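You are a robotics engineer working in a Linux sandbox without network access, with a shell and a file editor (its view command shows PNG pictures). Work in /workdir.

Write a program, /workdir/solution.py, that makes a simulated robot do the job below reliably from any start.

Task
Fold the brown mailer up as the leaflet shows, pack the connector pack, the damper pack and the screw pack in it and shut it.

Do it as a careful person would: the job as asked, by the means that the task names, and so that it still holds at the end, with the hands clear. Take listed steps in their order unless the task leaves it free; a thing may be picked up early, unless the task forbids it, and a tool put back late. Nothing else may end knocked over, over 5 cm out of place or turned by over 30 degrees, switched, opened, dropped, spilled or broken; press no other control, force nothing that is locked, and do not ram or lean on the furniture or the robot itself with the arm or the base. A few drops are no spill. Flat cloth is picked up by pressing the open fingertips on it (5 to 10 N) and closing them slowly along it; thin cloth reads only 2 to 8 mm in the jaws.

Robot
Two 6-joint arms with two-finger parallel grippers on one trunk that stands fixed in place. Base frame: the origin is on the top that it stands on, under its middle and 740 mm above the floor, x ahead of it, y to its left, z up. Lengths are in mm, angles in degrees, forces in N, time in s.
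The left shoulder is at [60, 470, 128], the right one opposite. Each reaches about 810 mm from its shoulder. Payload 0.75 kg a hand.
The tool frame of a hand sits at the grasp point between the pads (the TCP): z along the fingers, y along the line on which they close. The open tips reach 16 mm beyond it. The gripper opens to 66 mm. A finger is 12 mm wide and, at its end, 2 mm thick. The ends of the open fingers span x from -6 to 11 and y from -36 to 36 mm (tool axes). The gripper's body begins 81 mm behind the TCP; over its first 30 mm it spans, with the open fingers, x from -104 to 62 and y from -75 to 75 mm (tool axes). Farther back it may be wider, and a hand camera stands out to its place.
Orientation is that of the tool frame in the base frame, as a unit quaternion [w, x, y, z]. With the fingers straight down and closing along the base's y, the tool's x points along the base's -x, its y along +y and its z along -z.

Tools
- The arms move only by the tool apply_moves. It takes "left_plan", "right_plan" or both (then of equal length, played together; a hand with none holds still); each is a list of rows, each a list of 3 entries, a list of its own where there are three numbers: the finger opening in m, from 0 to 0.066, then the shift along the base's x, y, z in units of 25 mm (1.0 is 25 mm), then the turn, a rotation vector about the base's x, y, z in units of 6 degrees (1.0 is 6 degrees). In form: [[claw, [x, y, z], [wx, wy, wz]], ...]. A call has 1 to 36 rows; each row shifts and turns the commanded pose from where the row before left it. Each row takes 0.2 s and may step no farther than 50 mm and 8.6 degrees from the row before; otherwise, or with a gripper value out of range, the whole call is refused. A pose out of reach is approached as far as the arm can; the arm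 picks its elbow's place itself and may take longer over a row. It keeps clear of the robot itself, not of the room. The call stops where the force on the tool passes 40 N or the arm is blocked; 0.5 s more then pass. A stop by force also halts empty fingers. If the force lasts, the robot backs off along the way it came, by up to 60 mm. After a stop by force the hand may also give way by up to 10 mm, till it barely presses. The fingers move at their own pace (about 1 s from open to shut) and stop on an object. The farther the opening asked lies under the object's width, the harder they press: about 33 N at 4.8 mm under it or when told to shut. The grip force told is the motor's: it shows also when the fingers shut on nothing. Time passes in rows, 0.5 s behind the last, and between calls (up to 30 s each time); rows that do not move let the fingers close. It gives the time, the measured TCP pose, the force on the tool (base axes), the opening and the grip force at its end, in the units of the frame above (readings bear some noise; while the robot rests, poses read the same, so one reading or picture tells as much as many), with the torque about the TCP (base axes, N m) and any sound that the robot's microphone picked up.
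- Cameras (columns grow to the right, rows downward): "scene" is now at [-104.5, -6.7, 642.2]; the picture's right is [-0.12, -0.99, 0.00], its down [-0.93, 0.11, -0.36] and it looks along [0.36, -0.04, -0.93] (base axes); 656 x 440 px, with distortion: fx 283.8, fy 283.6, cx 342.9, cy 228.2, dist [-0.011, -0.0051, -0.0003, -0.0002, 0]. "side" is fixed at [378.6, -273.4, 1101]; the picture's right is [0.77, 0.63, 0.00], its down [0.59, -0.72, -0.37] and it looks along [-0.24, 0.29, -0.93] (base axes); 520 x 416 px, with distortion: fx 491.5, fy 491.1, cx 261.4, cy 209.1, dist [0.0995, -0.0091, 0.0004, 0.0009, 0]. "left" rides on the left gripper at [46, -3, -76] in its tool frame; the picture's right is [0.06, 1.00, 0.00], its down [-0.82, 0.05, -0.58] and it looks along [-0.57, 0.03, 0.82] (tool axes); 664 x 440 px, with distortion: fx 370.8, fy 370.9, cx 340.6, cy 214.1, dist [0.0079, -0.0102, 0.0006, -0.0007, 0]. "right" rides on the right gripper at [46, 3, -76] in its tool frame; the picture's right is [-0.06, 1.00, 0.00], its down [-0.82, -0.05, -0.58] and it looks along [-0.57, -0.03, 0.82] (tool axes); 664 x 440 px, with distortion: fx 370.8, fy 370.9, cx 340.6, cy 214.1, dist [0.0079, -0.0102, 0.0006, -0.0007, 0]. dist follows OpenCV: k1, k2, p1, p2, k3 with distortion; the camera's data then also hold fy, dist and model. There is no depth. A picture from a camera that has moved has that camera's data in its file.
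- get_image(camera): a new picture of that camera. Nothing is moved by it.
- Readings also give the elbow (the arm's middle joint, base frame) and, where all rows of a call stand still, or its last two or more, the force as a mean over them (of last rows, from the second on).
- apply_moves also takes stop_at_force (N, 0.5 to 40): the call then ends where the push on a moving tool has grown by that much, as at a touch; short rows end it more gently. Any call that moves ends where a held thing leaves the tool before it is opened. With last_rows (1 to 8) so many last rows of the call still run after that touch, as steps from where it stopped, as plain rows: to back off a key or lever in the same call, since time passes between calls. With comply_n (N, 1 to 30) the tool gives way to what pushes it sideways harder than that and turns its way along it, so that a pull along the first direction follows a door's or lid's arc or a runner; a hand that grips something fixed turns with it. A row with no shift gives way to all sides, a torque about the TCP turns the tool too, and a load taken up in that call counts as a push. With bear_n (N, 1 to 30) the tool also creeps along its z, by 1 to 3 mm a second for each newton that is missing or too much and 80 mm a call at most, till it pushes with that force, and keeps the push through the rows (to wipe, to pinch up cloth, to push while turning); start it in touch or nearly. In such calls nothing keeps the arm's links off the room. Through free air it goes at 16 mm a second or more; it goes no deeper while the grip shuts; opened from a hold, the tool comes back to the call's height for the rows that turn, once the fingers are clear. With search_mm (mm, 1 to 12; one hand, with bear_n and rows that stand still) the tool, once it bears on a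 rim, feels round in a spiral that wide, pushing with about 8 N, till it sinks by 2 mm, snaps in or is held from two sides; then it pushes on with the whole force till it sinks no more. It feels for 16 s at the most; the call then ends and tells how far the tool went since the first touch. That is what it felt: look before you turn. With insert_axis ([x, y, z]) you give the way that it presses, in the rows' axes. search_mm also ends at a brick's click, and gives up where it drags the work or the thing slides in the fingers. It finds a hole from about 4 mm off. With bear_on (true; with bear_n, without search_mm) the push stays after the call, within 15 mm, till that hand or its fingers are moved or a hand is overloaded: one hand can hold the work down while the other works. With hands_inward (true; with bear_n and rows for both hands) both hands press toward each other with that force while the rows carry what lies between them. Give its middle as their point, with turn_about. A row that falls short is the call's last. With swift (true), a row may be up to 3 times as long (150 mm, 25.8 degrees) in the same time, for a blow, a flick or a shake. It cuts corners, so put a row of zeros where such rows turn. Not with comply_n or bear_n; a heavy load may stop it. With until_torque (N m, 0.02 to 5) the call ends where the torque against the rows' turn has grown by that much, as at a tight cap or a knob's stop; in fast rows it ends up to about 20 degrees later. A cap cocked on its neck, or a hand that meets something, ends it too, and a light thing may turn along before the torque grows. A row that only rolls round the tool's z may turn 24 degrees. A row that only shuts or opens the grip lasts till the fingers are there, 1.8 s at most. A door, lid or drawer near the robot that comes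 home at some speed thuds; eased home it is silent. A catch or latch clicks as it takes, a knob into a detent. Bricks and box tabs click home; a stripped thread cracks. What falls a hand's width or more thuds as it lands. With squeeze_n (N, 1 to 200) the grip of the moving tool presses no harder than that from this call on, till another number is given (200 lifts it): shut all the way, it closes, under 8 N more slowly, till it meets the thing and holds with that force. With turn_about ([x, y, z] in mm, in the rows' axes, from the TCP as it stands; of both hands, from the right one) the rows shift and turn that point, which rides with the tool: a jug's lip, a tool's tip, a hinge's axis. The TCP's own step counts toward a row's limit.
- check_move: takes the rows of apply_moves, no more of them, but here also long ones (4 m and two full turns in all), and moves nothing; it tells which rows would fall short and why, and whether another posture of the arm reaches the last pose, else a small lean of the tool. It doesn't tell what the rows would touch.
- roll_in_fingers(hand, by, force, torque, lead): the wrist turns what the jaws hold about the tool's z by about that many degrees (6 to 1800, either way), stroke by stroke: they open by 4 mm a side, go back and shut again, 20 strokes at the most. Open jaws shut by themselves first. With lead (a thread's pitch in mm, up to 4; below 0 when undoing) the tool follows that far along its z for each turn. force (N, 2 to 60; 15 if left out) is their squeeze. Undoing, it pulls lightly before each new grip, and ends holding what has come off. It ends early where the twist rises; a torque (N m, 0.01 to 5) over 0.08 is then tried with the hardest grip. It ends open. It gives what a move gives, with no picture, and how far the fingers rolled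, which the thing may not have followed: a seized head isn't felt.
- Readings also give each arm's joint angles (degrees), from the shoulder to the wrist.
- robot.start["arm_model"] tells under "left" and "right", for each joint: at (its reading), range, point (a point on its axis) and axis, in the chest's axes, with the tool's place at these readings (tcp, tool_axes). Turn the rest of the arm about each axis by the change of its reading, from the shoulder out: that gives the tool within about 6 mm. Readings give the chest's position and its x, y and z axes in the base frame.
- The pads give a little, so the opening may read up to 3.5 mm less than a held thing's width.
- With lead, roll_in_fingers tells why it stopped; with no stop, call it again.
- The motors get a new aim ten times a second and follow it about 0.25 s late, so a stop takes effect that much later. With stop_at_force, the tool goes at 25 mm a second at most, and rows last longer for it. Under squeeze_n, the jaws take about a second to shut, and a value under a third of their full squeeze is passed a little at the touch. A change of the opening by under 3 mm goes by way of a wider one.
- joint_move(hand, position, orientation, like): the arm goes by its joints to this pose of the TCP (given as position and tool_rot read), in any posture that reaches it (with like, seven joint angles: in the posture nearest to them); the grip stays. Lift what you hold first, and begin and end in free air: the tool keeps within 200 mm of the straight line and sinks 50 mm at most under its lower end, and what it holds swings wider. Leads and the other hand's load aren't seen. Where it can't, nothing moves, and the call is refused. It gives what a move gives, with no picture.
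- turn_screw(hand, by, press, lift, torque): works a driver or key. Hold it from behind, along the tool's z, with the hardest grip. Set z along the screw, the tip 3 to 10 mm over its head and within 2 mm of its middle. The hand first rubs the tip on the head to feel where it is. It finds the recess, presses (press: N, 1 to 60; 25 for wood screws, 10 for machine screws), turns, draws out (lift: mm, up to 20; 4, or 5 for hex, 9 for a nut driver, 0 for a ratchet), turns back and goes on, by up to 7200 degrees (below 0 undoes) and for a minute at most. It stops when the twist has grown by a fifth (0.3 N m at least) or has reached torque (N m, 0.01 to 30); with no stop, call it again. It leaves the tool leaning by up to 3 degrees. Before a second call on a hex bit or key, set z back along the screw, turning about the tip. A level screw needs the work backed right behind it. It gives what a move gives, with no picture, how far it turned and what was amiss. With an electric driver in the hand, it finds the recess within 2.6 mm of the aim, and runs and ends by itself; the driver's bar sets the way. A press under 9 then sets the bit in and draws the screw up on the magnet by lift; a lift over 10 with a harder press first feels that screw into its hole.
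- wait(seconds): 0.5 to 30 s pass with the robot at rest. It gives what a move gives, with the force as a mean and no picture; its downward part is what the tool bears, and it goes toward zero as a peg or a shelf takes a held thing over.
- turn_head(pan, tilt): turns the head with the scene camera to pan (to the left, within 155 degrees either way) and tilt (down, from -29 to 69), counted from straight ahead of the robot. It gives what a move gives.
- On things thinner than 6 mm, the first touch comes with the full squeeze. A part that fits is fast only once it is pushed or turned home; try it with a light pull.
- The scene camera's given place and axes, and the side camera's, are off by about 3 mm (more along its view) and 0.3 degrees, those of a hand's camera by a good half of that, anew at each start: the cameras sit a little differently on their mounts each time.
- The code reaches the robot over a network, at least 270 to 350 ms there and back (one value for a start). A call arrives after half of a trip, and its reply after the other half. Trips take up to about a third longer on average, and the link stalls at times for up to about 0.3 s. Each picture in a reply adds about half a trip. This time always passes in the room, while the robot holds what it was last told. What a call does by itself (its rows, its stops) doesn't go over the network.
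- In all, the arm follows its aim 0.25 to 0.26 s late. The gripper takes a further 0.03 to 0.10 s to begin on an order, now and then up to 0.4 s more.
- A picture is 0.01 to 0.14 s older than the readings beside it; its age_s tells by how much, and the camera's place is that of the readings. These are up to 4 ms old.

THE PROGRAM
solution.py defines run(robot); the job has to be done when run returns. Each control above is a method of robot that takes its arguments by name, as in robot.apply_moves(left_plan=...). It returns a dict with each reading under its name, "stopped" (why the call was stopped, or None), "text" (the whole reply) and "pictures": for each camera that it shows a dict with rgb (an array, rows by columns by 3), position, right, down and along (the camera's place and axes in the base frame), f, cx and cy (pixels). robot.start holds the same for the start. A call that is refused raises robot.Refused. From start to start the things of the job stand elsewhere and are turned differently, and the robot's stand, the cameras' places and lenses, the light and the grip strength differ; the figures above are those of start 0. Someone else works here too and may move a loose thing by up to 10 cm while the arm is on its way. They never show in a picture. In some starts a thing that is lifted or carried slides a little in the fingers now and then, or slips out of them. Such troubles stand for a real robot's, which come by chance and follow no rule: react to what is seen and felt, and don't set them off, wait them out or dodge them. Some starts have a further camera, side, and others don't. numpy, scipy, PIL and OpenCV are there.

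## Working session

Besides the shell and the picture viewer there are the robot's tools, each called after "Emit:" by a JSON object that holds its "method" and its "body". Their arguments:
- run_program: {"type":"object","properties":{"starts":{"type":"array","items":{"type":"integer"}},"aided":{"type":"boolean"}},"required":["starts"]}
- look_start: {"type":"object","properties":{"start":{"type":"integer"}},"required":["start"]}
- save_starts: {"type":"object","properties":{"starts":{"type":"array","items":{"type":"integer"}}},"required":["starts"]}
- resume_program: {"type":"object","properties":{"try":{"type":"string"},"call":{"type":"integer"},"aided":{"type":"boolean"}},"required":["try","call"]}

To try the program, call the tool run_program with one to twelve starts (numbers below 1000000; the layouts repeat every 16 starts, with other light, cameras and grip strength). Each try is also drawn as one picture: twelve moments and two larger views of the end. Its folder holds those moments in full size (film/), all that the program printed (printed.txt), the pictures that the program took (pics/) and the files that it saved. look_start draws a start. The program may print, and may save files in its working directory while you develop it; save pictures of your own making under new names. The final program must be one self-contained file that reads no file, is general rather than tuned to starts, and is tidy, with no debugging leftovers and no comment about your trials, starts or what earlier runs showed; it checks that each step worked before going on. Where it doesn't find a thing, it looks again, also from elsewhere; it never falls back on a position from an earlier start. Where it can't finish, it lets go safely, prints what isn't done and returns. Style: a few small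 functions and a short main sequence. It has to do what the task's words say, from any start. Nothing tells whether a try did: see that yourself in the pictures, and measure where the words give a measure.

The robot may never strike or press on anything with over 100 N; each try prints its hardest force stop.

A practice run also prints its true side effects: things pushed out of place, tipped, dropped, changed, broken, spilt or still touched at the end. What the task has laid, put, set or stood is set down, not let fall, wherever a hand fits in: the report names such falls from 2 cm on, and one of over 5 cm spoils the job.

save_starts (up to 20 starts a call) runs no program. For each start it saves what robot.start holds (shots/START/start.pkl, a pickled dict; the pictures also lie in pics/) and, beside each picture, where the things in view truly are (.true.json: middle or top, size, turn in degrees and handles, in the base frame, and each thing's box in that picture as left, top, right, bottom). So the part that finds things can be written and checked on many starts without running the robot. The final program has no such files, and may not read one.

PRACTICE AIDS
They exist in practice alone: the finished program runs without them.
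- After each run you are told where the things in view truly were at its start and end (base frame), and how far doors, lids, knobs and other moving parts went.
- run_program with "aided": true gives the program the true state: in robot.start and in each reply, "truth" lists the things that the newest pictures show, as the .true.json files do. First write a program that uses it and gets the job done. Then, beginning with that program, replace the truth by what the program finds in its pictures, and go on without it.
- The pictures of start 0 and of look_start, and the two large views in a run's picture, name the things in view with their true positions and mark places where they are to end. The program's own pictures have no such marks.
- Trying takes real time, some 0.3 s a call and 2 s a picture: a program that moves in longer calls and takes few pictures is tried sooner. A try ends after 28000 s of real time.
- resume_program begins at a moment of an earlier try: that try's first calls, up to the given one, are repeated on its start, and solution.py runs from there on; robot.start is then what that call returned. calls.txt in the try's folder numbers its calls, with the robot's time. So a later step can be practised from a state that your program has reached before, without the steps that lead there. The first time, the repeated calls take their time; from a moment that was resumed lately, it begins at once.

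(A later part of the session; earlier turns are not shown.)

Emit:
{"method": "run_program", "body": {"starts": [89,1005,120,121,122,123,124,125,126,127,128,129]}}

```text
start 89: the program ran to its end; ended at 706 s after 373 calls; force stops 0; side effects: none; picture: runs/091_start89/film.png
truly, at the start (base frame, mm): brown mailer middle [175.0, -96.0, 2.0], turned 64.0 degrees; connector pack middle [141.0, 306.0, 28.0], turned 81.0 degrees; brown mailer inside top [171.0, -94.0, 3.0], turned 64.0 degrees; damper pack middle [219.0, 295.0, 23.0], turned 86.0 degrees; screw pack middle [63.0, 317.0, 22.0], turned 76.0 degrees; brown mailer right front ear middle [308.0, -26.0, 2.0], turned to -0.0 degrees (shut 90.0, open 0.0); brown mailer right wall top middle [247.0, 52.0, 2.0], turned to 0.0 degrees (shut 90.0, open 0.0); brown mailer right outer wall middle [232.0, 21.0, 2.0], turned to -0.0 degrees (shut 90.0, open 0.0); brown mailer right inner wall middle [262.0, 83.0, 2.0], turned to 0.0 degrees (shut 90.0, open 0.0); brown mailer right back ear middle [148.0, 52.0, 2.0], turned to 0.0 degrees (shut 90.0, open 0.0); brown mailer front wall middle [256.0, -136.0, 2.0], turned to 0.0 degrees (shut 90.0, open 0.0); brown mailer back wall middle [93.0, -56.0, 2.0], turned to -0.0 degrees (shut 90.0, open 0.0); brown mailer right lid wing middle [61.0, 82.0, 2.0], turned to 0.0 degrees (shut 90.0, open 0.0); brown mailer left front ear middle [202.0, -244.0, 2.0], turned to -0.0 degrees (shut 90.0, open 0.0); brown mailer lid middle [14.0, -17.0, 2.0], turned to -0.0 degrees (shut 90.0, open 0.0); parts board middle [138.0, 306.0, 6.0], turned 82.0 degrees
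truly, at the end (base frame, mm): brown mailer middle [116.0, -13.0, 2.0], turned 91.0 degrees; connector pack middle [115.0, -62.0, 19.0], turned -179.0 degrees; brown mailer inside top [112.0, -14.0, 3.0], turned 91.0 degrees; damper pack middle [114.0, -10.0, 14.0], turned -180.0 degrees; screw pack middle [111.0, 39.0, 13.0], turned -180.0 degrees; brown mailer left wall top middle [118.0, -109.0, 64.0], turned to 92.5 degrees (shut 90.0, open 0.0); brown mailer right wall top middle [115.0, 82.0, 64.0], turned to 92.1 degrees (shut 90.0, open 0.0); brown mailer left front ear middle [152.0, -108.0, 33.0], turned to 89.5 degrees (shut 90.0, open 0.0); brown mailer left outer wall middle [118.0, -112.0, 33.0], turned to 89.6 degrees (shut 90.0, open 0.0); brown mailer left lid wing middle [115.0, -101.0, 39.0], turned to 89.0 degrees (shut 90.0, open 0.0); brown mailer left inner wall middle [118.0, -105.0, 33.0], turned to 86.8 degrees (shut 90.0, open 0.0); brown mailer right front ear middle [149.0, 82.0, 33.0], turned to 89.5 degrees (shut 90.0, open 0.0); parts board middle [138.0, 306.0, 6.0], turned 82.0 degrees; brown mailer right outer wall middle [115.0, 85.0, 33.0], turned to 89.6 degrees (shut 90.0, open 0.0); brown mailer left back ear middle [85.0, -109.0, 32.0], turned to 89.5 degrees (shut 90.0, open 0.0); brown mailer right lid wing middle [113.0, 74.0, 39.0], turned to 89.0 degrees (shut 90.0, open 0.0)
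truly, parts that move: brown mailer right front ear turns from 90 (shut) to 0 (open) degrees: -0 at the start, -1.2 to 162.8 on the way, 89.5 at the end; brown mailer right wall top turns from 90 (shut) to 0 (open) degrees: 0 at the start, 0 to 99.1 on the way, 92.1 at the end; brown mailer right outer wall turns from 90 (shut) to 0 (open) degrees: -0 at the start, -0.9 to 90.5 on the way, 89.6 at the end; brown mailer right inner wall turns from 90 (shut) to 0 (open) degrees: 0 at the start, 0 to 110.3 on the way, 87.2 at the end; brown mailer right back ear turns from 90 (shut) to 0 (open) degrees: 0 at the start, -1.4 to 142.2 on the way, 89.5 at the end; brown mailer front wall turns from 90 (shut) to 0 (open) degrees: 0 at the start, 0 to 97.9 on the way, 86.8 at the end; brown mailer back wall turns from 90 (shut) to 0 (open) degrees: -0 at the start, -0.1 to 135.1 on the way, 89.3 at the end; brown mailer right lid wing turns from 90 (shut) to 0 (open) degrees: 0 at the start, -2 to 94 on the way, 89 at the end
put_in: stopped in row 25 (left hand): the held thing left the tool; the commanded pose is now the measured one
The mailer is folded, packed and shut.

start 1005: the program ran to its end; ended at 675 s after 346 calls; force stops 0; side effects: none; picture: runs/091_start1005/film.png
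truly, at the start (base frame, mm): brown mailer middle [181.0, -66.0, 2.0], turned 109.0 degrees; connector pack middle [148.0, 281.0, 28.0], turned 108.0 degrees; brown mailer inside top [178.0, -67.0, 3.0], turned 109.0 degrees; damper pack middle [223.0, 308.0, 23.0], turned 113.0 degrees; screw pack middle [74.0, 255.0, 22.0], turned 103.0 degrees; brown mailer front wall middle [267.0, -36.0, 2.0], turned to 0.0 degrees (shut 90.0, open 0.0); brown mailer right front ear middle [226.0, 78.0, 2.0], turned to -0.0 degrees (shut 90.0, open 0.0); brown mailer left front ear middle [305.0, -151.0, 2.0], turned to -0.0 degrees (shut 90.0, open 0.0); brown mailer right outer wall middle [139.0, 57.0, 2.0], turned to -0.0 degrees (shut 90.0, open 0.0); brown mailer right wall top middle [128.0, 90.0, 2.0], turned to 0.0 degrees (shut 90.0, open 0.0); brown mailer left outer wall middle [224.0, -189.0, 2.0], turned to -0.0 degrees (shut 90.0, open 0.0); brown mailer right inner wall middle [117.0, 123.0, 2.0], turned to 0.0 degrees (shut 90.0, open 0.0); brown mailer back wall middle [96.0, -95.0, 2.0], turned to -0.0 degrees (shut 90.0, open 0.0); brown mailer left wall top middle [235.0, -222.0, 2.0], turned to 0.0 degrees (shut 90.0, open 0.0); brown mailer right back ear middle [58.0, 20.0, 2.0], turned to 0.0 degrees (shut 90.0, open 0.0); brown mailer left inner wall middle [246.0, -254.0, 2.0], turned to 0.0 degrees (shut 90.0, open 0.0)
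truly, at the end (base frame, mm): brown mailer middle [114.0, -20.0, 2.0], turned 89.0 degrees; connector pack middle [112.0, -65.0, 19.0], turned -179.0 degrees; brown mailer inside top [110.0, -20.0, 3.0], turned 89.0 degrees; damper pack middle [110.0, -19.0, 14.0], turned 178.0 degrees; screw pack middle [111.0, 33.0, 13.0], turned 179.0 degrees; brown mailer left wall top middle [113.0, -115.0, 64.0], turned to 92.2 degrees (shut 90.0, open 0.0); brown mailer left front ear middle [147.0, -116.0, 33.0], turned to 89.5 degrees (shut 90.0, open 0.0); brown mailer right wall top middle [115.0, 75.0, 64.0], turned to 92.8 degrees (shut 90.0, open 0.0); brown mailer left outer wall middle [113.0, -119.0, 33.0], turned to 89.6 degrees (shut 90.0, open 0.0); brown mailer left lid wing middle [111.0, -107.0, 39.0], turned to 89.0 degrees (shut 90.0, open 0.0); parts board middle [145.0, 280.0, 6.0], turned 109.0 degrees; brown mailer left inner wall middle [113.0, -111.0, 33.0], turned to 87.2 degrees (shut 90.0, open 0.0); brown mailer right front ear middle [149.0, 75.0, 33.0], turned to 89.5 degrees (shut 90.0, open 0.0); brown mailer left back ear middle [80.0, -115.0, 32.0], turned to 89.5 degrees (shut 90.0, open 0.0); brown mailer right outer wall middle [115.0, 79.0, 33.0], turned to 89.6 degrees (shut 90.0, open 0.0); brown mailer right lid wing middle [113.0, 67.0, 39.0], turned to 89.0 degrees (shut 90.0, open 0.0)
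truly, parts that move: brown mailer front wall turns from 90 (shut) to 0 (open) degrees: 0 at the start, 0 to 97.1 on the way, 87 at the end; brown mailer right front ear turns from 90 (shut) to 0 (open) degrees: -0 at the start, -1.1 to 162.5 on the way, 89.5 at the end; brown mailer left front ear turns from 90 (shut) to 0 (open) degrees: -0 at the start, -1.4 to 160.5 on the way, 89.5 at the end; brown mailer right outer wall turns from 90 (shut) to 0 (open) degrees: -0 at the start, -0.8 to 90.5 on the way, 89.6 at the end; brown mailer right wall top turns from 90 (shut) to 0 (open) degrees: 0 at the start, 0 to 99 on the way, 92.8 at the end; brown mailer left outer wall turns from 90 (shut) to 0 (open) degrees: -0 at the start, -0.1 to 90.4 on the way, 89.6 at the end; brown mailer right inner wall turns from 90 (shut) to 0 (open) degrees: 0 at the start, 0 to 101 on the way, 86.6 at the end; brown mailer back wall turns from 90 (shut) to 0 (open) degrees: -0 at the start, -0.1 to 137 on the way, 89.9 at the end
The mailer is folded, packed and shut.

start 120: the program ran to its end; ended at 682 s after 353 calls; force stops 0; side effects: none; picture: runs/091_start120/film.png
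truly, at the start (base frame, mm): brown mailer middle [175.0, -41.0, 2.0], turned 113.0 degrees; connector pack middle [123.0, 302.0, 28.0], turned 83.0 degrees; brown mailer inside top [172.0, -42.0, 3.0], turned 113.0 degrees; damper pack middle [201.0, 294.0, 23.0], turned 88.0 degrees; screw pack middle [44.0, 310.0, 22.0], turned 78.0 degrees; parts board middle [120.0, 303.0, 6.0], turned 84.0 degrees; brown mailer left inner wall middle [254.0, -224.0, 2.0], turned to 0.0 degrees (shut 90.0, open 0.0); brown mailer left wall top middle [240.0, -192.0, 2.0], turned to 0.0 degrees (shut 90.0, open 0.0); brown mailer left outer wall middle [226.0, -160.0, 2.0], turned to -0.0 degrees (shut 90.0, open 0.0); brown mailer right front ear middle [210.0, 106.0, 2.0], turned to -0.0 degrees (shut 90.0, open 0.0); brown mailer left front ear middle [305.0, -117.0, 2.0], turned to -0.0 degrees (shut 90.0, open 0.0); brown mailer right inner wall middle [97.0, 142.0, 2.0], turned to 0.0 degrees (shut 90.0, open 0.0); brown mailer left back ear middle [141.0, -187.0, 2.0], turned to 0.0 degrees (shut 90.0, open 0.0); brown mailer right wall top middle [111.0, 111.0, 2.0], turned to 0.0 degrees (shut 90.0, open 0.0); brown mailer right outer wall middle [124.0, 79.0, 2.0], turned to -0.0 degrees (shut 90.0, open 0.0)
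truly, at the end (base frame, mm): brown mailer middle [112.0, -15.0, 2.0], turned 88.0 degrees; brown mailer inside top [108.0, -15.0, 3.0], turned 88.0 degrees; damper pack middle [105.0, -18.0, 14.0], turned 179.0 degrees; screw pack middle [109.0, 36.0, 13.0], turned 177.0 degrees; brown mailer left wall top middle [109.0, -110.0, 64.0], turned to 93.1 degrees (shut 90.0, open 0.0); brown mailer right wall top middle [115.0, 80.0, 64.0], turned to 92.6 degrees (shut 90.0, open 0.0); brown mailer left front ear middle [144.0, -111.0, 33.0], turned to 89.5 degrees (shut 90.0, open 0.0); brown mailer left outer wall middle [109.0, -114.0, 33.0], turned to 89.6 degrees (shut 90.0, open 0.0); brown mailer left lid wing middle [107.0, -102.0, 39.0], turned to 89.0 degrees (shut 90.0, open 0.0); brown mailer left inner wall middle [110.0, -107.0, 33.0], turned to 86.3 degrees (shut 90.0, open 0.0); brown mailer right front ear middle [149.0, 79.0, 33.0], turned to 89.5 degrees (shut 90.0, open 0.0); brown mailer right outer wall middle [115.0, 83.0, 33.0], turned to 89.6 degrees (shut 90.0, open 0.0); brown mailer left back ear middle [76.0, -109.0, 32.0], turned to 89.5 degrees (shut 90.0, open 0.0); parts board middle [120.0, 303.0, 6.0], turned 84.0 degrees; brown mailer right lid wing middle [112.0, 72.0, 39.0], turned to 89.0 degrees (shut 90.0, open 0.0); brown mailer right inner wall middle [115.0, 76.0, 33.0], turned to 86.8 degrees (shut 90.0, open 0.0)
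truly, parts that move: brown mailer left inner wall turns from 90 (shut) to 0 (open) degrees: 0 at the start, 0 to 108.3 on the way, 86.3 at the end; brown mailer left wall top turns from 90 (shut) to 0 (open) degrees: 0 at the start, 0 to 99.1 on the way, 93.1 at the end; brown mailer left outer wall turns from 90 (shut) to 0 (open) degrees: -0 at the start, -0 to 90.4 on the way, 89.6 at the end; brown mailer right front ear turns from 90 (shut) to 0 (open) degrees: -0 at the start, -0.9 to 164.6 on the way, 89.5 at the end; brown mailer left front ear turns from 90 (shut) to 0 (open) degrees: -0 at the start, -1.2 to 162.3 on the way, 89.5 at the end; brown mailer right inner wall turns from 90 (shut) to 0 (open) degrees: 0 at the start, 0 to 110.3 on the way, 86.8 at the end; brown mailer left back ear turns from 90 (shut) to 0 (open) degrees: 0 at the start, -1.3 to 157.5 on the way, 89.5 at the end; brown mailer right wall top turns from 90 (shut) to 0 (open) degrees: 0 at the start, 0 to 99.1 on the way, 92.6 at the end
The mailer is folded, packed and shut.

start 121: the program ran to its end; ended at 650 s after 350 calls; force stops 0; side effects: none; picture: runs/091_start121/film.png
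truly, at the start (base frame, mm): brown mailer middle [175.0, -96.0, 2.0], turned 64.0 degrees; connector pack middle [141.0, 306.0, 28.0], turned 81.0 degrees; brown mailer inside top [171.0, -94.0, 3.0], turned 64.0 degrees; damper pack middle [219.0, 295.0, 23.0], turned 86.0 degrees; screw pack middle [63.0, 317.0, 22.0], turned 76.0 degrees; brown mailer left front ear middle [202.0, -244.0, 2.0], turned to -0.0 degrees (shut 90.0, open 0.0); parts board middle [138.0, 306.0, 6.0], turned 82.0 degrees; brown mailer front wall middle [256.0, -136.0, 2.0], turned to 0.0 degrees (shut 90.0, open 0.0); brown mailer left inner wall middle [87.0, -275.0, 2.0], turned to 0.0 degrees (shut 90.0, open 0.0); brown mailer left wall top middle [102.0, -244.0, 2.0], turned to 0.0 degrees (shut 90.0, open 0.0); brown mailer left outer wall middle [118.0, -213.0, 2.0], turned to -0.0 degrees (shut 90.0, open 0.0)
truly, at the end (base frame, mm): brown mailer middle [112.0, -13.0, 2.0], turned 90.0 degrees; connector pack middle [109.0, -60.0, 19.0], turned -178.0 degrees; brown mailer inside top [108.0, -13.0, 3.0], turned 90.0 degrees; damper pack middle [107.0, -13.0, 14.0], turned 178.0 degrees; screw pack middle [113.0, 38.0, 13.0], turned -180.0 degrees; brown mailer left wall top middle [113.0, -109.0, 64.0], turned to 92.7 degrees (shut 90.0, open 0.0); brown mailer right wall top middle [111.0, 82.0, 64.0], turned to 92.6 degrees (shut 90.0, open 0.0); brown mailer left front ear middle [147.0, -108.0, 33.0], turned to 89.5 degrees (shut 90.0, open 0.0); brown mailer left outer wall middle [113.0, -112.0, 33.0], turned to 89.5 degrees (shut 90.0, open 0.0); brown mailer left lid wing middle [109.0, -101.0, 39.0], turned to 89.0 degrees (shut 90.0, open 0.0); brown mailer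 left inner wall middle [113.0, -105.0, 33.0], turned to 86.6 degrees (shut 90.0, open 0.0); brown mailer right front ear middle [146.0, 82.0, 33.0], turned to 89.5 degrees (shut 90.0, open 0.0); parts board middle [138.0, 306.0, 6.0], turned 82.0 degrees; brown mailer right outer wall middle [111.0, 85.0, 33.0], turned to 89.5 degrees (shut 90.0, open 0.0); brown mailer right lid wing middle [108.0, 74.0, 39.0], turned to 89.0 degrees (shut 90.0, open 0.0); brown mailer left back ear middle [79.0, -109.0, 32.0], turned to 89.5 degrees (shut 90.0, open 0.0)
truly, parts that move: brown mailer left front ear turns from 90 (shut) to 0 (open) degrees: -0 at the start, -1 to 162.3 on the way, 89.5 at the end; brown mailer front wall turns from 90 (shut) to 0 (open) degrees: 0 at the start, 0 to 96.3 on the way, 86 at the end; brown mailer left inner wall turns from 90 (shut) to 0 (open) degrees: 0 at the start, 0 to 110.2 on the way, 86.6 at the end; brown mailer left wall top turns from 90 (shut) to 0 (open) degrees: 0 at the start, 0 to 99.1 on the way, 92.7 at the end; brown mailer left outer wall turns from 90 (shut) to 0 (open) degrees: -0 at the start, -0.1 to 90.4 on the way, 89.5 at the end; brown mailer right inner wall turns from 90 (shut) to 0 (open) degrees: 0 at the start, 0 to 110.8 on the way, 86.7 at the end; brown mailer right wall top turns from 90 (shut) to 0 (open) degrees: 0 at the start, 0 to 98.9 on the way, 92.6 at the end; brown mailer right outer wall turns from 90 (shut) to 0 (open) degrees: -0 at the start, -0.3 to 90.5 on the way, 89.5 at the end
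The mailer is folded, packed and shut.

start 122: the program ran to its end; ended at 644 s after 353 calls; force stops 0; side effects: none; picture: runs/091_start122/film.png
truly, at the start (base frame, mm): brown mailer middle [165.0, -93.0, 2.0], turned 55.0 degrees; connector pack middle [158.0, 262.0, 28.0], turned 86.0 degrees; brown mailer inside top [162.0, -91.0, 3.0], turned 55.0 degrees; damper pack middle [236.0, 257.0, 23.0], turned 91.0 degrees; screw pack middle [79.0, 267.0, 22.0], turned 81.0 degrees; parts board middle [155.0, 262.0, 6.0], turned 87.0 degrees; brown mailer left front ear middle [169.0, -244.0, 2.0], turned to -0.0 degrees (shut 90.0, open 0.0); brown mailer front wall middle [239.0, -145.0, 2.0], turned to 0.0 degrees (shut 90.0, open 0.0); brown mailer right inner wall middle [279.0, 70.0, 2.0], turned to 0.0 degrees (shut 90.0, open 0.0)
truly, at the end (base frame, mm): brown mailer middle [112.0, -14.0, 2.0], turned 90.0 degrees; connector pack middle [108.0, -62.0, 19.0], turned -180.0 degrees; brown mailer inside top [108.0, -14.0, 3.0], turned 90.0 degrees; damper pack middle [108.0, -12.0, 14.0], turned 179.0 degrees; screw pack middle [107.0, 37.0, 13.0], turned 179.0 degrees; brown mailer left wall top middle [112.0, -110.0, 64.0], turned to 92.9 degrees (shut 90.0, open 0.0); brown mailer right wall top middle [112.0, 81.0, 64.0], turned to 92.4 degrees (shut 90.0, open 0.0); brown mailer left front ear middle [146.0, -110.0, 33.0], turned to 89.5 degrees (shut 90.0, open 0.0); parts board middle [155.0, 262.0, 6.0], turned 87.0 degrees; brown mailer left outer wall middle [112.0, -113.0, 33.0], turned to 89.6 degrees (shut 90.0, open 0.0); brown mailer left lid wing middle [110.0, -102.0, 39.0], turned to 89.0 degrees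 (shut 90.0, open 0.0); brown mailer left inner wall middle [112.0, -106.0, 33.0], turned to 86.5 degrees (shut 90.0, open 0.0); brown mailer right front ear middle [147.0, 81.0, 33.0], turned to 89.5 degrees (shut 90.0, open 0.0); brown mailer right outer wall middle [112.0, 84.0, 33.0], turned to 89.6 degrees (shut 90.0, open 0.0); brown mailer right lid wing middle [111.0, 73.0, 39.0], turned to 89.0 degrees (shut 90.0, open 0.0); brown mailer right inner wall middle [112.0, 77.0, 33.0], turned to 86.9 degrees (shut 90.0, open 0.0)
truly, parts that move: brown mailer left front ear turns from 90 (shut) to 0 (open) degrees: -0 at the start, -0.6 to 167.8 on the way, 89.5 at the end; brown mailer front wall turns from 90 (shut) to 0 (open) degrees: 0 at the start, 0 to 97.5 on the way, 86.8 at the end; brown mailer right inner wall turns from 90 (shut) to 0 (open) degrees: 0 at the start, 0 to 108.6 on the way, 86.9 at the end; brown mailer right wall top turns from 90 (shut) to 0 (open) degrees: 0 at the start, 0 to 99.1 on the way, 92.4 at the end; brown mailer right back ear turns from 90 (shut) to 0 (open) degrees: 0 at the start, 0 to 139.6 on the way, 89.5 at the end; brown mailer right outer wall turns from 90 (shut) to 0 (open) degrees: -0 at the start, -0.5 to 90.4 on the way, 89.6 at the end; brown mailer right lid wing turns from 90 (shut) to 0 (open) degrees: 0 at the start, -2.6 to 95.7 on the way, 89 at the end; brown mailer right front ear turns from 90 (shut) to 0 (open) degrees: -0 at the start, -0.5 to 163.4 on the way, 89.5 at the end
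The mailer is folded, packed and shut.

start 123: the program ran to its end; ended at 663 s after 352 calls; force stops 0; side effects: none; picture: runs/091_start123/film.png
truly, at the start (base frame, mm): brown mailer middle [179.0, -80.0, 2.0], turned 110.0 degrees; connector pack middle [100.0, 315.0, 28.0], turned 89.0 degrees; brown mailer inside top [175.0, -81.0, 3.0], turned 110.0 degrees; damper pack middle [179.0, 315.0, 23.0], turned 94.0 degrees; screw pack middle [21.0, 314.0, 22.0], turned 84.0 degrees; parts board middle [97.0, 315.0, 6.0], turned 90.0 degrees; brown mailer left inner wall middle [248.0, -267.0, 2.0], turned to 0.0 degrees (shut 90.0, open 0.0); brown mailer left wall top middle [236.0, -234.0, 2.0], turned to 0.0 degrees (shut 90.0, open 0.0); brown mailer right front ear middle [220.0, 65.0, 2.0], turned to -0.0 degrees (shut 90.0, open 0.0); brown mailer left outer wall middle [224.0, -202.0, 2.0], turned to -0.0 degrees (shut 90.0, open 0.0); brown mailer left front ear middle [304.0, -163.0, 2.0], turned to -0.0 degrees (shut 90.0, open 0.0); brown mailer right inner wall middle [110.0, 107.0, 2.0], turned to 0.0 degrees (shut 90.0, open 0.0); brown mailer right wall top middle [122.0, 75.0, 2.0], turned to 0.0 degrees (shut 90.0, open 0.0); brown mailer left back ear middle [137.0, -224.0, 2.0], turned to 0.0 degrees (shut 90.0, open 0.0); brown mailer right outer wall middle [134.0, 42.0, 2.0], turned to -0.0 degrees (shut 90.0, open 0.0)
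truly, at the end (base frame, mm): brown mailer middle [115.0, -15.0, 2.0], turned 90.0 degrees; connector pack middle [112.0, -63.0, 19.0], turned 180.0 degrees; brown mailer inside top [111.0, -15.0, 3.0], turned 90.0 degrees; damper pack middle [105.0, -19.0, 14.0], turned 177.0 degrees; screw pack middle [112.0, 35.0, 13.0], turned 178.0 degrees; brown mailer left wall top middle [115.0, -110.0, 64.0], turned to 92.5 degrees (shut 90.0, open 0.0); brown mailer right wall top middle [116.0, 80.0, 64.0], turned to 92.3 degrees (shut 90.0, open 0.0); brown mailer left front ear middle [149.0, -111.0, 33.0], turned to 89.5 degrees (shut 90.0, open 0.0); brown mailer left outer wall middle [115.0, -114.0, 33.0], turned to 89.6 degrees (shut 90.0, open 0.0); brown mailer left lid wing middle [111.0, -103.0, 39.0], turned to 89.0 degrees (shut 90.0, open 0.0); brown mailer left inner wall middle [115.0, -107.0, 33.0], turned to 86.8 degrees (shut 90.0, open 0.0); brown mailer right front ear middle [150.0, 80.0, 33.0], turned to 89.5 degrees (shut 90.0, open 0.0); brown mailer right outer wall middle [116.0, 83.0, 33.0], turned to 89.6 degrees (shut 90.0, open 0.0); brown mailer left back ear middle [81.0, -110.0, 32.0], turned to 89.5 degrees (shut 90.0, open 0.0); brown mailer right lid wing middle [112.0, 72.0, 39.0], turned to 89.0 degrees (shut 90.0, open 0.0); brown mailer right inner wall middle [116.0, 76.0, 33.0], turned to 87.1 degrees (shut 90.0, open 0.0)
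truly, parts that move: brown mailer left inner wall turns from 90 (shut) to 0 (open) degrees: 0 at the start, 0 to 108.5 on the way, 86.8 at the end; brown mailer left wall top turns from 90 (shut) to 0 (open) degrees: 0 at the start, 0 to 99 on the way, 92.5 at the end; brown mailer right front ear turns from 90 (shut) to 0 (open) degrees: -0 at the start, -1 to 164.1 on the way, 89.5 at the end; brown mailer left outer wall turns from 90 (shut) to 0 (open) degrees: -0 at the start, -0 to 90.4 on the way, 89.6 at the end; brown mailer left front ear turns from 90 (shut) to 0 (open) degrees: -0 at the start, -1.1 to 161.8 on the way, 89.5 at the end; brown mailer right inner wall turns from 90 (shut) to 0 (open) degrees: 0 at the start, 0 to 108 on the way, 87.1 at the end; brown mailer right wall top turns from 90 (shut) to 0 (open) degrees: 0 at the start, 0 to 99.2 on the way, 92.3 at the end; brown mailer left back ear turns from 90 (shut) to 0 (open) degrees: 0 at the start, -2.9 to 158.5 on the way, 89.5 at the end
The mailer is folded, packed and shut.

start 124: the program ran to its end; ended at 667 s after 351 calls; force stops 0; side effects: none; picture: runs/091_start124/film.png
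truly, at the start (base frame, mm): brown mailer middle [174.0, -61.0, 2.0], turned 67.0 degrees; connector pack middle [119.0, 284.0, 28.0], turned 121.0 degrees; brown mailer inside top [170.0, -60.0, 3.0], turned 67.0 degrees; damper pack middle [186.0, 326.0, 23.0], turned 126.0 degrees; screw pack middle [53.0, 242.0, 22.0], turned 116.0 degrees; brown mailer right front ear middle [304.0, 15.0, 2.0], turned to -0.0 degrees (shut 90.0, open 0.0); brown mailer right outer wall middle [225.0, 58.0, 2.0], turned to -0.0 degrees (shut 90.0, open 0.0); brown mailer right wall top middle [239.0, 90.0, 2.0], turned to 0.0 degrees (shut 90.0, open 0.0); brown mailer front wall middle [256.0, -97.0, 2.0], turned to 0.0 degrees (shut 90.0, open 0.0); brown mailer right inner wall middle [253.0, 122.0, 2.0], turned to 0.0 degrees (shut 90.0, open 0.0); brown mailer right back ear middle [140.0, 85.0, 2.0], turned to 0.0 degrees (shut 90.0, open 0.0); brown mailer back wall middle [90.0, -25.0, 2.0], turned to -0.0 degrees (shut 90.0, open 0.0); brown mailer left front ear middle [207.0, -208.0, 2.0], turned to -0.0 degrees (shut 90.0, open 0.0); brown mailer left outer wall middle [122.0, -181.0, 2.0], turned to -0.0 degrees (shut 90.0, open 0.0); brown mailer right lid wing middle [52.0, 112.0, 2.0], turned to 0.0 degrees (shut 90.0, open 0.0); brown mailer lid middle [9.0, 10.0, 2.0], turned to -0.0 degrees (shut 90.0, open 0.0)
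truly, at the end (base frame, mm): brown mailer middle [111.0, -17.0, 2.0], turned 89.0 degrees; connector pack middle [109.0, -61.0, 19.0], turned -180.0 degrees; brown mailer inside top [107.0, -17.0, 3.0], turned 89.0 degrees; damper pack middle [105.0, -17.0, 14.0], turned 178.0 degrees; screw pack middle [107.0, 33.0, 13.0], turned 178.0 degrees; brown mailer left wall top middle [110.0, -112.0, 64.0], turned to 92.1 degrees (shut 90.0, open 0.0); brown mailer right wall top middle [112.0, 78.0, 64.0], turned to 91.9 degrees (shut 90.0, open 0.0); brown mailer left front ear middle [145.0, -112.0, 33.0], turned to 89.5 degrees (shut 90.0, open 0.0); brown mailer left outer wall middle [110.0, -115.0, 33.0], turned to 89.6 degrees (shut 90.0, open 0.0); brown mailer left lid wing middle [109.0, -104.0, 39.0], turned to 89.0 degrees (shut 90.0, open 0.0); brown mailer left inner wall middle [110.0, -108.0, 33.0], turned to 87.2 degrees (shut 90.0, open 0.0); brown mailer right front ear middle [147.0, 78.0, 33.0], turned to 89.5 degrees (shut 90.0, open 0.0); parts board middle [117.0, 282.0, 6.0], turned 122.0 degrees; brown mailer right outer wall middle [112.0, 82.0, 33.0], turned to 89.6 degrees (shut 90.0, open 0.0); brown mailer right lid wing middle [111.0, 71.0, 39.0], turned to 89.0 degrees (shut 90.0, open 0.0); brown mailer left back ear middle [78.0, -112.0, 32.0], turned to 89.5 degrees (shut 90.0, open 0.0)
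truly, parts that move: brown mailer right front ear turns from 90 (shut) to 0 (open) degrees: -0 at the start, -0.7 to 162.4 on the way, 89.5 at the end; brown mailer right outer wall turns from 90 (shut) to 0 (open) degrees: -0 at the start, -0.5 to 90.5 on the way, 89.6 at the end; brown mailer right wall top turns from 90 (shut) to 0 (open) degrees: 0 at the start, 0 to 99.4 on the way, 91.9 at the end; brown mailer front wall turns from 90 (shut) to 0 (open) degrees: 0 at the start, 0 to 97.4 on the way, 87 at the end; brown mailer right inner wall turns from 90 (shut) to 0 (open) degrees: 0 at the start, 0 to 109.4 on the way, 87.5 at the end; brown mailer right back ear turns from 90 (shut) to 0 (open) degrees: 0 at the start, -3.1 to 145.8 on the way, 89.5 at the end; brown mailer back wall turns from 90 (shut) to 0 (open) degrees: -0 at the start, -0.1 to 136.2 on the way, 90.2 at the end; brown mailer left front ear turns from 90 (shut) to 0 (open) degrees: -0 at the start, -0.7 to 160.7 on the way, 89.5 at the end
The mailer is folded, packed and shut.

start 125: the program ran to its end; ended at 675 s after 378 calls; force stops 0; side effects: none; picture: runs/091_start125/film.png
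truly, at the start (base frame, mm): brown mailer middle [182.0, -66.0, 2.0], turned 109.0 degrees; connector pack middle [148.0, 281.0, 28.0], turned 108.0 degrees; brown mailer inside top [178.0, -67.0, 3.0], turned 109.0 degrees; damper pack middle [223.0, 308.0, 23.0], turned 113.0 degrees; screw pack middle [74.0, 255.0, 22.0], turned 103.0 degrees; brown mailer front wall middle [267.0, -36.0, 2.0], turned to 0.0 degrees (shut 90.0, open 0.0); brown mailer right front ear middle [226.0, 78.0, 2.0], turned to -0.0 degrees (shut 90.0, open 0.0); brown mailer left front ear middle [305.0, -151.0, 2.0], turned to -0.0 degrees (shut 90.0, open 0.0); brown mailer right outer wall middle [139.0, 57.0, 2.0], turned to -0.0 degrees (shut 90.0, open 0.0); brown mailer right wall top middle [128.0, 90.0, 2.0], turned to 0.0 degrees (shut 90.0, open 0.0); brown mailer left outer wall middle [224.0, -188.0, 2.0], turned to -0.0 degrees (shut 90.0, open 0.0); brown mailer right inner wall middle [117.0, 123.0, 2.0], turned to 0.0 degrees (shut 90.0, open 0.0); brown mailer back wall middle [96.0, -95.0, 2.0], turned to -0.0 degrees (shut 90.0, open 0.0); brown mailer left wall top middle [235.0, -221.0, 2.0], turned to 0.0 degrees (shut 90.0, open 0.0); brown mailer right back ear middle [58.0, 20.0, 2.0], turned to 0.0 degrees (shut 90.0, open 0.0); brown mailer left inner wall middle [246.0, -254.0, 2.0], turned to 0.0 degrees (shut 90.0, open 0.0)
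truly, at the end (base frame, mm): brown mailer middle [112.0, -20.0, 2.0], turned 88.0 degrees; connector pack middle [105.0, -64.0, 19.0], turned 178.0 degrees; brown mailer inside top [108.0, -20.0, 3.0], turned 88.0 degrees; damper pack middle [108.0, -15.0, 14.0], turned 177.0 degrees; screw pack middle [112.0, 33.0, 13.0], turned 177.0 degrees; brown mailer left wall top middle [108.0, -115.0, 64.0], turned to 92.6 degrees (shut 90.0, open 0.0); brown mailer left front ear middle [143.0, -117.0, 33.0], turned to 89.5 degrees (shut 90.0, open 0.0); brown mailer right wall top middle [116.0, 75.0, 64.0], turned to 92.9 degrees (shut 90.0, open 0.0); parts board middle [145.0, 280.0, 6.0], turned 109.0 degrees; brown mailer left outer wall middle [108.0, -118.0, 33.0], turned to 89.6 degrees (shut 90.0, open 0.0); brown mailer left lid wing middle [106.0, -107.0, 39.0], turned to 89.0 degrees (shut 90.0, open 0.0); brown mailer left inner wall middle [108.0, -111.0, 33.0], turned to 86.7 degrees (shut 90.0, open 0.0); brown mailer right front ear middle [151.0, 74.0, 33.0], turned to 89.5 degrees (shut 90.0, open 0.0); brown mailer right outer wall middle [117.0, 78.0, 33.0], turned to 89.6 degrees (shut 90.0, open 0.0); brown mailer right lid wing middle [114.0, 67.0, 39.0], turned to 89.0 degrees (shut 90.0, open 0.0); brown mailer left back ear middle [75.0, -114.0, 32.0], turned to 89.5 degrees (shut 90.0, open 0.0)
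truly, parts that move: brown mailer front wall turns from 90 (shut) to 0 (open) degrees: 0 at the start, 0 to 98.2 on the way, 86.8 at the end; brown mailer right front ear turns from 90 (shut) to 0 (open) degrees: -0 at the start, -0.6 to 159.6 on the way, 89.5 at the end; brown mailer left front ear turns from 90 (shut) to 0 (open) degrees: -0 at the start, -1.4 to 161.4 on the way, 89.5 at the end; brown mailer right outer wall turns from 90 (shut) to 0 (open) degrees: -0 at the start, -0.5 to 90.5 on the way, 89.6 at the end; brown mailer right wall top turns from 90 (shut) to 0 (open) degrees: 0 at the start, 0 to 98.7 on the way, 92.9 at the end; brown mailer left outer wall turns from 90 (shut) to 0 (open) degrees: -0 at the start, -0.1 to 90.4 on the way, 89.6 at the end; brown mailer right inner wall turns from 90 (shut) to 0 (open) degrees: 0 at the start, 0 to 109.5 on the way, 86.5 at the end; brown mailer back wall turns from 90 (shut) to 0 (open) degrees: -0 at the start, -0.1 to 134.9 on the way, 89.6 at the end
put_in: the fingers missed the pack
The mailer is folded, packed and shut.

start 126: the program ran to its end; ended at 785 s after 409 calls; force stops 0; side effects: none; picture: runs/091_start126/film.png
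truly, at the start (base frame, mm): brown mailer middle [169.0, -53.0, 2.0], turned 110.0 degrees; connector pack middle [123.0, 289.0, 28.0], turned 119.0 degrees; brown mailer inside top [165.0, -54.0, 3.0], turned 110.0 degrees; damper pack middle [192.0, 328.0, 23.0], turned 124.0 degrees; screw pack middle [55.0, 249.0, 22.0], turned 114.0 degrees; brown mailer front wall middle [254.0, -23.0, 2.0], turned to 0.0 degrees (shut 90.0, open 0.0); brown mailer right front ear middle [212.0, 91.0, 2.0], turned to -0.0 degrees (shut 90.0, open 0.0); brown mailer left front ear middle [293.0, -137.0, 2.0], turned to -0.0 degrees (shut 90.0, open 0.0); brown mailer right outer wall middle [125.0, 70.0, 2.0], turned to -0.0 degrees (shut 90.0, open 0.0); brown mailer right wall top middle [114.0, 102.0, 2.0], turned to 0.0 degrees (shut 90.0, open 0.0); brown mailer left outer wall middle [212.0, -176.0, 2.0], turned to -0.0 degrees (shut 90.0, open 0.0); brown mailer right inner wall middle [102.0, 135.0, 2.0], turned to 0.0 degrees (shut 90.0, open 0.0); brown mailer back wall middle [83.0, -83.0, 2.0], turned to -0.0 degrees (shut 90.0, open 0.0); brown mailer left wall top middle [224.0, -208.0, 2.0], turned to 0.0 degrees (shut 90.0, open 0.0); brown mailer right back ear middle [44.0, 31.0, 2.0], turned to 0.0 degrees (shut 90.0, open 0.0); brown mailer left inner wall middle [235.0, -241.0, 2.0], turned to 0.0 degrees (shut 90.0, open 0.0)
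truly, at the end (base frame, mm): brown mailer middle [114.0, -12.0, 2.0], turned 89.0 degrees; connector pack middle [112.0, -59.0, 19.0], turned 180.0 degrees; brown mailer inside top [110.0, -12.0, 3.0], turned 89.0 degrees; damper pack middle [109.0, -16.0, 14.0], turned 177.0 degrees; screw pack middle [113.0, 39.0, 13.0], turned 177.0 degrees; brown mailer left wall top middle [113.0, -107.0, 64.0], turned to 92.4 degrees (shut 90.0, open 0.0); brown mailer right wall top middle [116.0, 84.0, 64.0], turned to 91.7 degrees (shut 90.0, open 0.0); brown mailer left front ear middle [147.0, -107.0, 33.0], turned to 89.5 degrees (shut 90.0, open 0.0); brown mailer left outer wall middle [113.0, -110.0, 33.0], turned to 89.6 degrees (shut 90.0, open 0.0); brown mailer left lid wing middle [110.0, -99.0, 39.0], turned to 89.0 degrees (shut 90.0, open 0.0); brown mailer left inner wall middle [113.0, -103.0, 33.0], turned to 87.0 degrees (shut 90.0, open 0.0); brown mailer right front ear middle [150.0, 83.0, 33.0], turned to 89.5 degrees (shut 90.0, open 0.0); parts board middle [121.0, 287.0, 6.0], turned 120.0 degrees; brown mailer right outer wall middle [116.0, 87.0, 33.0], turned to 89.5 degrees (shut 90.0, open 0.0); brown mailer right lid wing middle [112.0, 76.0, 39.0], turned to 89.0 degrees (shut 90.0, open 0.0); brown mailer right inner wall middle [116.0, 80.0, 33.0], turned to 87.7 degrees (shut 90.0, open 0.0)
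truly, parts that move: brown mailer front wall turns from 90 (shut) to 0 (open) degrees: 0 at the start, 0 to 99.2 on the way, 86.8 at the end; brown mailer right front ear turns from 90 (shut) to 0 (open) degrees: -0 at the start, -0.8 to 162.7 on the way, 89.5 at the end; brown mailer left front ear turns from 90 (shut) to 0 (open) degrees: -0 at the start, -0.9 to 162.3 on the way, 89.5 at the end; brown mailer right outer wall turns from 90 (shut) to 0 (open) degrees: -0 at the start, -0.5 to 90.5 on the way, 89.5 at the end; brown mailer right wall top turns from 90 (shut) to 0 (open) degrees: 0 at the start, 0 to 98.8 on the way, 91.7 at the end; brown mailer left outer wall turns from 90 (shut) to 0 (open) degrees: -0 at the start, -0 to 90.4 on the way, 89.6 at the end; brown mailer right inner wall turns from 90 (shut) to 0 (open) degrees: 0 at the start, 0 to 111 on the way, 87.7 at the end; brown mailer back wall turns from 90 (shut) to 0 (open) degrees: -0 at the start, -0.1 to 134.8 on the way, 88.6 at the end
fold_side: the tabs did not click home
The mailer is folded, packed and shut.

start 127: the program ran to its end; ended at 668 s after 353 calls; force stops 0; side effects: none; picture: runs/091_start127/film.png
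truly, at the start (base frame, mm): brown mailer middle [198.0, -43.0, 2.0], turned 118.0 degrees; connector pack middle [207.0, 286.0, 28.0], turned 98.0 degrees; brown mailer inside top [195.0, -45.0, 3.0], turned 118.0 degrees; damper pack middle [285.0, 298.0, 23.0], turned 103.0 degrees; screw pack middle [129.0, 273.0, 22.0], turned 93.0 degrees; parts board middle [204.0, 285.0, 6.0], turned 99.0 degrees; brown mailer left inner wall middle [291.0, -220.0, 2.0], turned to 0.0 degrees (shut 90.0, open 0.0); brown mailer left wall top middle [275.0, -189.0, 2.0], turned to 0.0 degrees (shut 90.0, open 0.0); brown mailer left outer wall middle [259.0, -158.0, 2.0], turned to -0.0 degrees (shut 90.0, open 0.0); brown mailer left back ear middle [176.0, -192.0, 2.0], turned to 0.0 degrees (shut 90.0, open 0.0); brown mailer left front ear middle [334.0, -109.0, 2.0], turned to -0.0 degrees (shut 90.0, open 0.0); brown mailer right front ear middle [221.0, 105.0, 2.0], turned to -0.0 degrees (shut 90.0, open 0.0); brown mailer right inner wall middle [106.0, 133.0, 2.0], turned to 0.0 degrees (shut 90.0, open 0.0); brown mailer left lid wing middle [90.0, -225.0, 2.0], turned to 0.0 degrees (shut 90.0, open 0.0)
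truly, at the end (base frame, mm): brown mailer middle [113.0, -15.0, 2.0], turned 89.0 degrees; connector pack middle [110.0, -64.0, 19.0], turned 179.0 degrees; brown mailer inside top [109.0, -15.0, 3.0], turned 89.0 degrees; damper pack middle [106.0, -19.0, 14.0], turned 177.0 degrees; screw pack middle [108.0, 35.0, 13.0], turned 178.0 degrees; brown mailer left wall top middle [111.0, -110.0, 64.0], turned to 92.2 degrees (shut 90.0, open 0.0); brown mailer right wall top middle [114.0, 80.0, 64.0], turned to 91.9 degrees (shut 90.0, open 0.0); brown mailer left front ear middle [145.0, -111.0, 33.0], turned to 89.5 degrees (shut 90.0, open 0.0); parts board middle [204.0, 285.0, 6.0], turned 99.0 degrees; brown mailer left outer wall middle [111.0, -113.0, 33.0], turned to 89.6 degrees (shut 90.0, open 0.0); brown mailer left lid wing middle [108.0, -102.0, 39.0], turned to 89.0 degrees (shut 90.0, open 0.0); brown mailer left inner wall middle [111.0, -106.0, 33.0], turned to 87.2 degrees (shut 90.0, open 0.0); brown mailer right front ear middle [149.0, 80.0, 33.0], turned to 89.5 degrees (shut 90.0, open 0.0); brown mailer right outer wall middle [114.0, 84.0, 33.0], turned to 89.5 degrees (shut 90.0, open 0.0); brown mailer right lid wing middle [111.0, 73.0, 39.0], turned to 89.0 degrees (shut 90.0, open 0.0); brown mailer right inner wall middle [114.0, 77.0, 33.0], turned to 87.4 degrees (shut 90.0, open 0.0)
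truly, parts that move: brown mailer left inner wall turns from 90 (shut) to 0 (open) degrees: 0 at the start, 0 to 109.8 on the way, 87.2 at the end; brown mailer left wall top turns from 90 (shut) to 0 (open) degrees: 0 at the start, 0 to 99.2 on the way, 92.2 at the end; brown mailer left outer wall turns from 90 (shut) to 0 (open) degrees: -0 at the start, -0 to 90.4 on the way, 89.6 at the end; brown mailer left back ear turns from 90 (shut) to 0 (open) degrees: 0 at the start, 0 to 162.7 on the way, 89.5 at the end; brown mailer left front ear turns from 90 (shut) to 0 (open) degrees: -0 at the start, -0.9 to 164.6 on the way, 89.5 at the end; brown mailer right front ear turns from 90 (shut) to 0 (open) degrees: -0 at the start, -0.7 to 163 on the way, 89.5 at the end; brown mailer right inner wall turns from 90 (shut) to 0 (open) degrees: 0 at the start, 0 to 109.1 on the way, 87.4 at the end; brown mailer left lid wing turns from 90 (shut) to 0 (open) degrees: 0 at the start, -1.4 to 92.4 on the way, 89 at the end
The mailer is folded, packed and shut.

start 128: the program ran to its end; ended at 702 s after 375 calls; force stops 0; side effects: none; picture: runs/091_start128/film.png
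truly, at the start (base frame, mm): brown mailer middle [172.0, -87.0, 2.0], turned 66.0 degrees; connector pack middle [107.0, 291.0, 28.0], turned 103.0 degrees; brown mailer inside top [169.0, -85.0, 3.0], turned 66.0 degrees; damper pack middle [183.0, 309.0, 23.0], turned 108.0 degrees; screw pack middle [30.0, 272.0, 22.0], turned 98.0 degrees; brown mailer left front ear middle [204.0, -234.0, 2.0], turned to -0.0 degrees (shut 90.0, open 0.0); parts board middle [104.0, 290.0, 6.0], turned 104.0 degrees; brown mailer left inner wall middle [91.0, -268.0, 2.0], turned to 0.0 degrees (shut 90.0, open 0.0); brown mailer left wall top middle [105.0, -237.0, 2.0], turned to 0.0 degrees (shut 90.0, open 0.0); brown mailer front wall middle [255.0, -124.0, 2.0], turned to 0.0 degrees (shut 90.0, open 0.0); brown mailer left outer wall middle [119.0, -205.0, 2.0], turned to -0.0 degrees (shut 90.0, open 0.0); brown mailer right inner wall middle [254.0, 95.0, 2.0], turned to 0.0 degrees (shut 90.0, open 0.0)
truly, at the end (base frame, mm): brown mailer middle [113.0, -12.0, 2.0], turned 89.0 degrees; brown mailer inside top [109.0, -12.0, 3.0], turned 89.0 degrees; damper pack middle [112.0, -9.0, 14.0], turned 180.0 degrees; brown mailer left wall top middle [111.0, -107.0, 64.0], turned to 92.6 degrees (shut 90.0, open 0.0); brown mailer right wall top middle [114.0, 83.0, 64.0], turned to 92.4 degrees (shut 90.0, open 0.0); brown mailer left front ear middle [146.0, -108.0, 33.0], turned to 89.5 degrees (shut 90.0, open 0.0); brown mailer left outer wall middle [111.0, -111.0, 33.0], turned to 89.6 degrees (shut 90.0, open 0.0); brown mailer left lid wing middle [110.0, -100.0, 39.0], turned to 89.0 degrees (shut 90.0, open 0.0); brown mailer left inner wall middle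 [111.0, -104.0, 33.0], turned to 86.7 degrees (shut 90.0, open 0.0); brown mailer right front ear middle [149.0, 82.0, 33.0], turned to 89.5 degrees (shut 90.0, open 0.0); brown mailer right outer wall middle [114.0, 86.0, 33.0], turned to 89.6 degrees (shut 90.0, open 0.0); parts board middle [104.0, 290.0, 6.0], turned 104.0 degrees; brown mailer right lid wing middle [113.0, 75.0, 39.0], turned to 89.0 degrees (shut 90.0, open 0.0); brown mailer right inner wall middle [114.0, 79.0, 33.0], turned to 86.9 degrees (shut 90.0, open 0.0); brown mailer left back ear middle [79.0, -107.0, 31.0], turned to 89.5 degrees (shut 90.0, open 0.0); brown mailer right back ear middle [82.0, 83.0, 31.0], turned to 89.5 degrees (shut 90.0, open 0.0)
truly, parts that move: brown mailer left front ear turns from 90 (shut) to 0 (open) degrees: -0 at the start, -0.3 to 165.6 on the way, 89.5 at the end; brown mailer left inner wall turns from 90 (shut) to 0 (open) degrees: 0 at the start, 0 to 110.1 on the way, 86.7 at the end; brown mailer left wall top turns from 90 (shut) to 0 (open) degrees: 0 at the start, 0 to 98.9 on the way, 92.6 at the end; brown mailer front wall turns from 90 (shut) to 0 (open) degrees: 0 at the start, 0 to 98.7 on the way, 86.7 at the end; brown mailer left outer wall turns from 90 (shut) to 0 (open) degrees: -0 at the start, -0 to 90.4 on the way, 89.6 at the end; brown mailer right inner wall turns from 90 (shut) to 0 (open) degrees: 0 at the start, 0 to 100.4 on the way, 86.9 at the end; brown mailer right wall top turns from 90 (shut) to 0 (open) degrees: 0 at the start, 0 to 99 on the way, 92.4 at the end; brown mailer right outer wall turns from 90 (shut) to 0 (open) degrees: -0 at the start, -0.2 to 90.5 on the way, 89.6 at the end
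put_in: the fingers missed the pack
The mailer is folded, packed and shut.

start 129: the program ran to its end; ended at 686 s after 359 calls; force stops 0; side effects: none; picture: runs/091_start129/film.png
truly, at the start (base frame, mm): brown mailer middle [180.0, -43.0, 2.0], turned 66.0 degrees; connector pack middle [141.0, 334.0, 28.0], turned 86.0 degrees; brown mailer inside top [177.0, -41.0, 3.0], turned 66.0 degrees; damper pack middle [220.0, 330.0, 23.0], turned 91.0 degrees; screw pack middle [62.0, 338.0, 22.0], turned 81.0 degrees; parts board middle [138.0, 334.0, 6.0], turned 87.0 degrees; brown mailer right inner wall middle [262.0, 139.0, 2.0], turned to 0.0 degrees (shut 90.0, open 0.0); brown mailer right wall top middle [248.0, 107.0, 2.0], turned to 0.0 degrees (shut 90.0, open 0.0); brown mailer left front ear middle [212.0, -190.0, 2.0], turned to -0.0 degrees (shut 90.0, open 0.0); brown mailer right outer wall middle [233.0, 76.0, 2.0], turned to -0.0 degrees (shut 90.0, open 0.0); brown mailer right back ear middle [149.0, 104.0, 2.0], turned to 0.0 degrees (shut 90.0, open 0.0)
truly, at the end (base frame, mm): brown mailer middle [113.0, -14.0, 2.0], turned 90.0 degrees; connector pack middle [111.0, -63.0, 19.0], turned -178.0 degrees; brown mailer inside top [109.0, -14.0, 3.0], turned 90.0 degrees; damper pack middle [108.0, -11.0, 14.0], turned -179.0 degrees; screw pack middle [113.0, 38.0, 13.0], turned 179.0 degrees; brown mailer left wall top middle [113.0, -109.0, 64.0], turned to 93.1 degrees (shut 90.0, open 0.0); brown mailer right wall top middle [112.0, 82.0, 64.0], turned to 92.8 degrees (shut 90.0, open 0.0); brown mailer left front ear middle [148.0, -108.0, 33.0], turned to 89.5 degrees (shut 90.0, open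 0.0); brown mailer left outer wall middle [114.0, -112.0, 33.0], turned to 89.6 degrees (shut 90.0, open 0.0); brown mailer left lid wing middle [111.0, -101.0, 39.0], turned to 89.0 degrees (shut 90.0, open 0.0); brown mailer left inner wall middle [113.0, -105.0, 33.0], turned to 86.2 degrees (shut 90.0, open 0.0); brown mailer right front ear middle [147.0, 82.0, 33.0], turned to 89.5 degrees (shut 90.0, open 0.0); brown mailer right outer wall middle [112.0, 85.0, 33.0], turned to 89.6 degrees (shut 90.0, open 0.0); brown mailer left back ear middle [80.0, -109.0, 32.0], turned to 89.5 degrees (shut 90.0, open 0.0); brown mailer right lid wing middle [110.0, 74.0, 39.0], turned to 89.0 degrees (shut 90.0, open 0.0); parts board middle [138.0, 334.0, 6.0], turned 87.0 degrees
truly, parts that move: brown mailer right inner wall turns from 90 (shut) to 0 (open) degrees: 0 at the start, 0 to 109.1 on the way, 86.5 at the end; brown mailer right wall top turns from 90 (shut) to 0 (open) degrees: 0 at the start, 0 to 99.2 on the way, 92.8 at the end; brown mailer left front ear turns from 90 (shut) to 0 (open) degrees: -0 at the start, -0.9 to 163.8 on the way, 89.5 at the end; brown mailer right outer wall turns from 90 (shut) to 0 (open) degrees: -0 at the start, -0.5 to 90.5 on the way, 89.6 at the end; brown mailer right back ear turns from 90 (shut) to 0 (open) degrees: 0 at the start, -0.9 to 140.6 on the way, 89.5 at the end; brown mailer right front ear turns from 90 (shut) to 0 (open) degrees: -0 at the start, -0.8 to 163.4 on the way, 89.5 at the end; brown mailer right lid wing turns from 90 (shut) to 0 (open) degrees: 0 at the start, -1.8 to 90.2 on the way, 89 at the end; brown mailer back wall turns from 90 (shut) to 0 (open) degrees: -0 at the start, -0.1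 to 134.7 on the way, 89.5 at the end
The mailer is folded, packed and shut.
```

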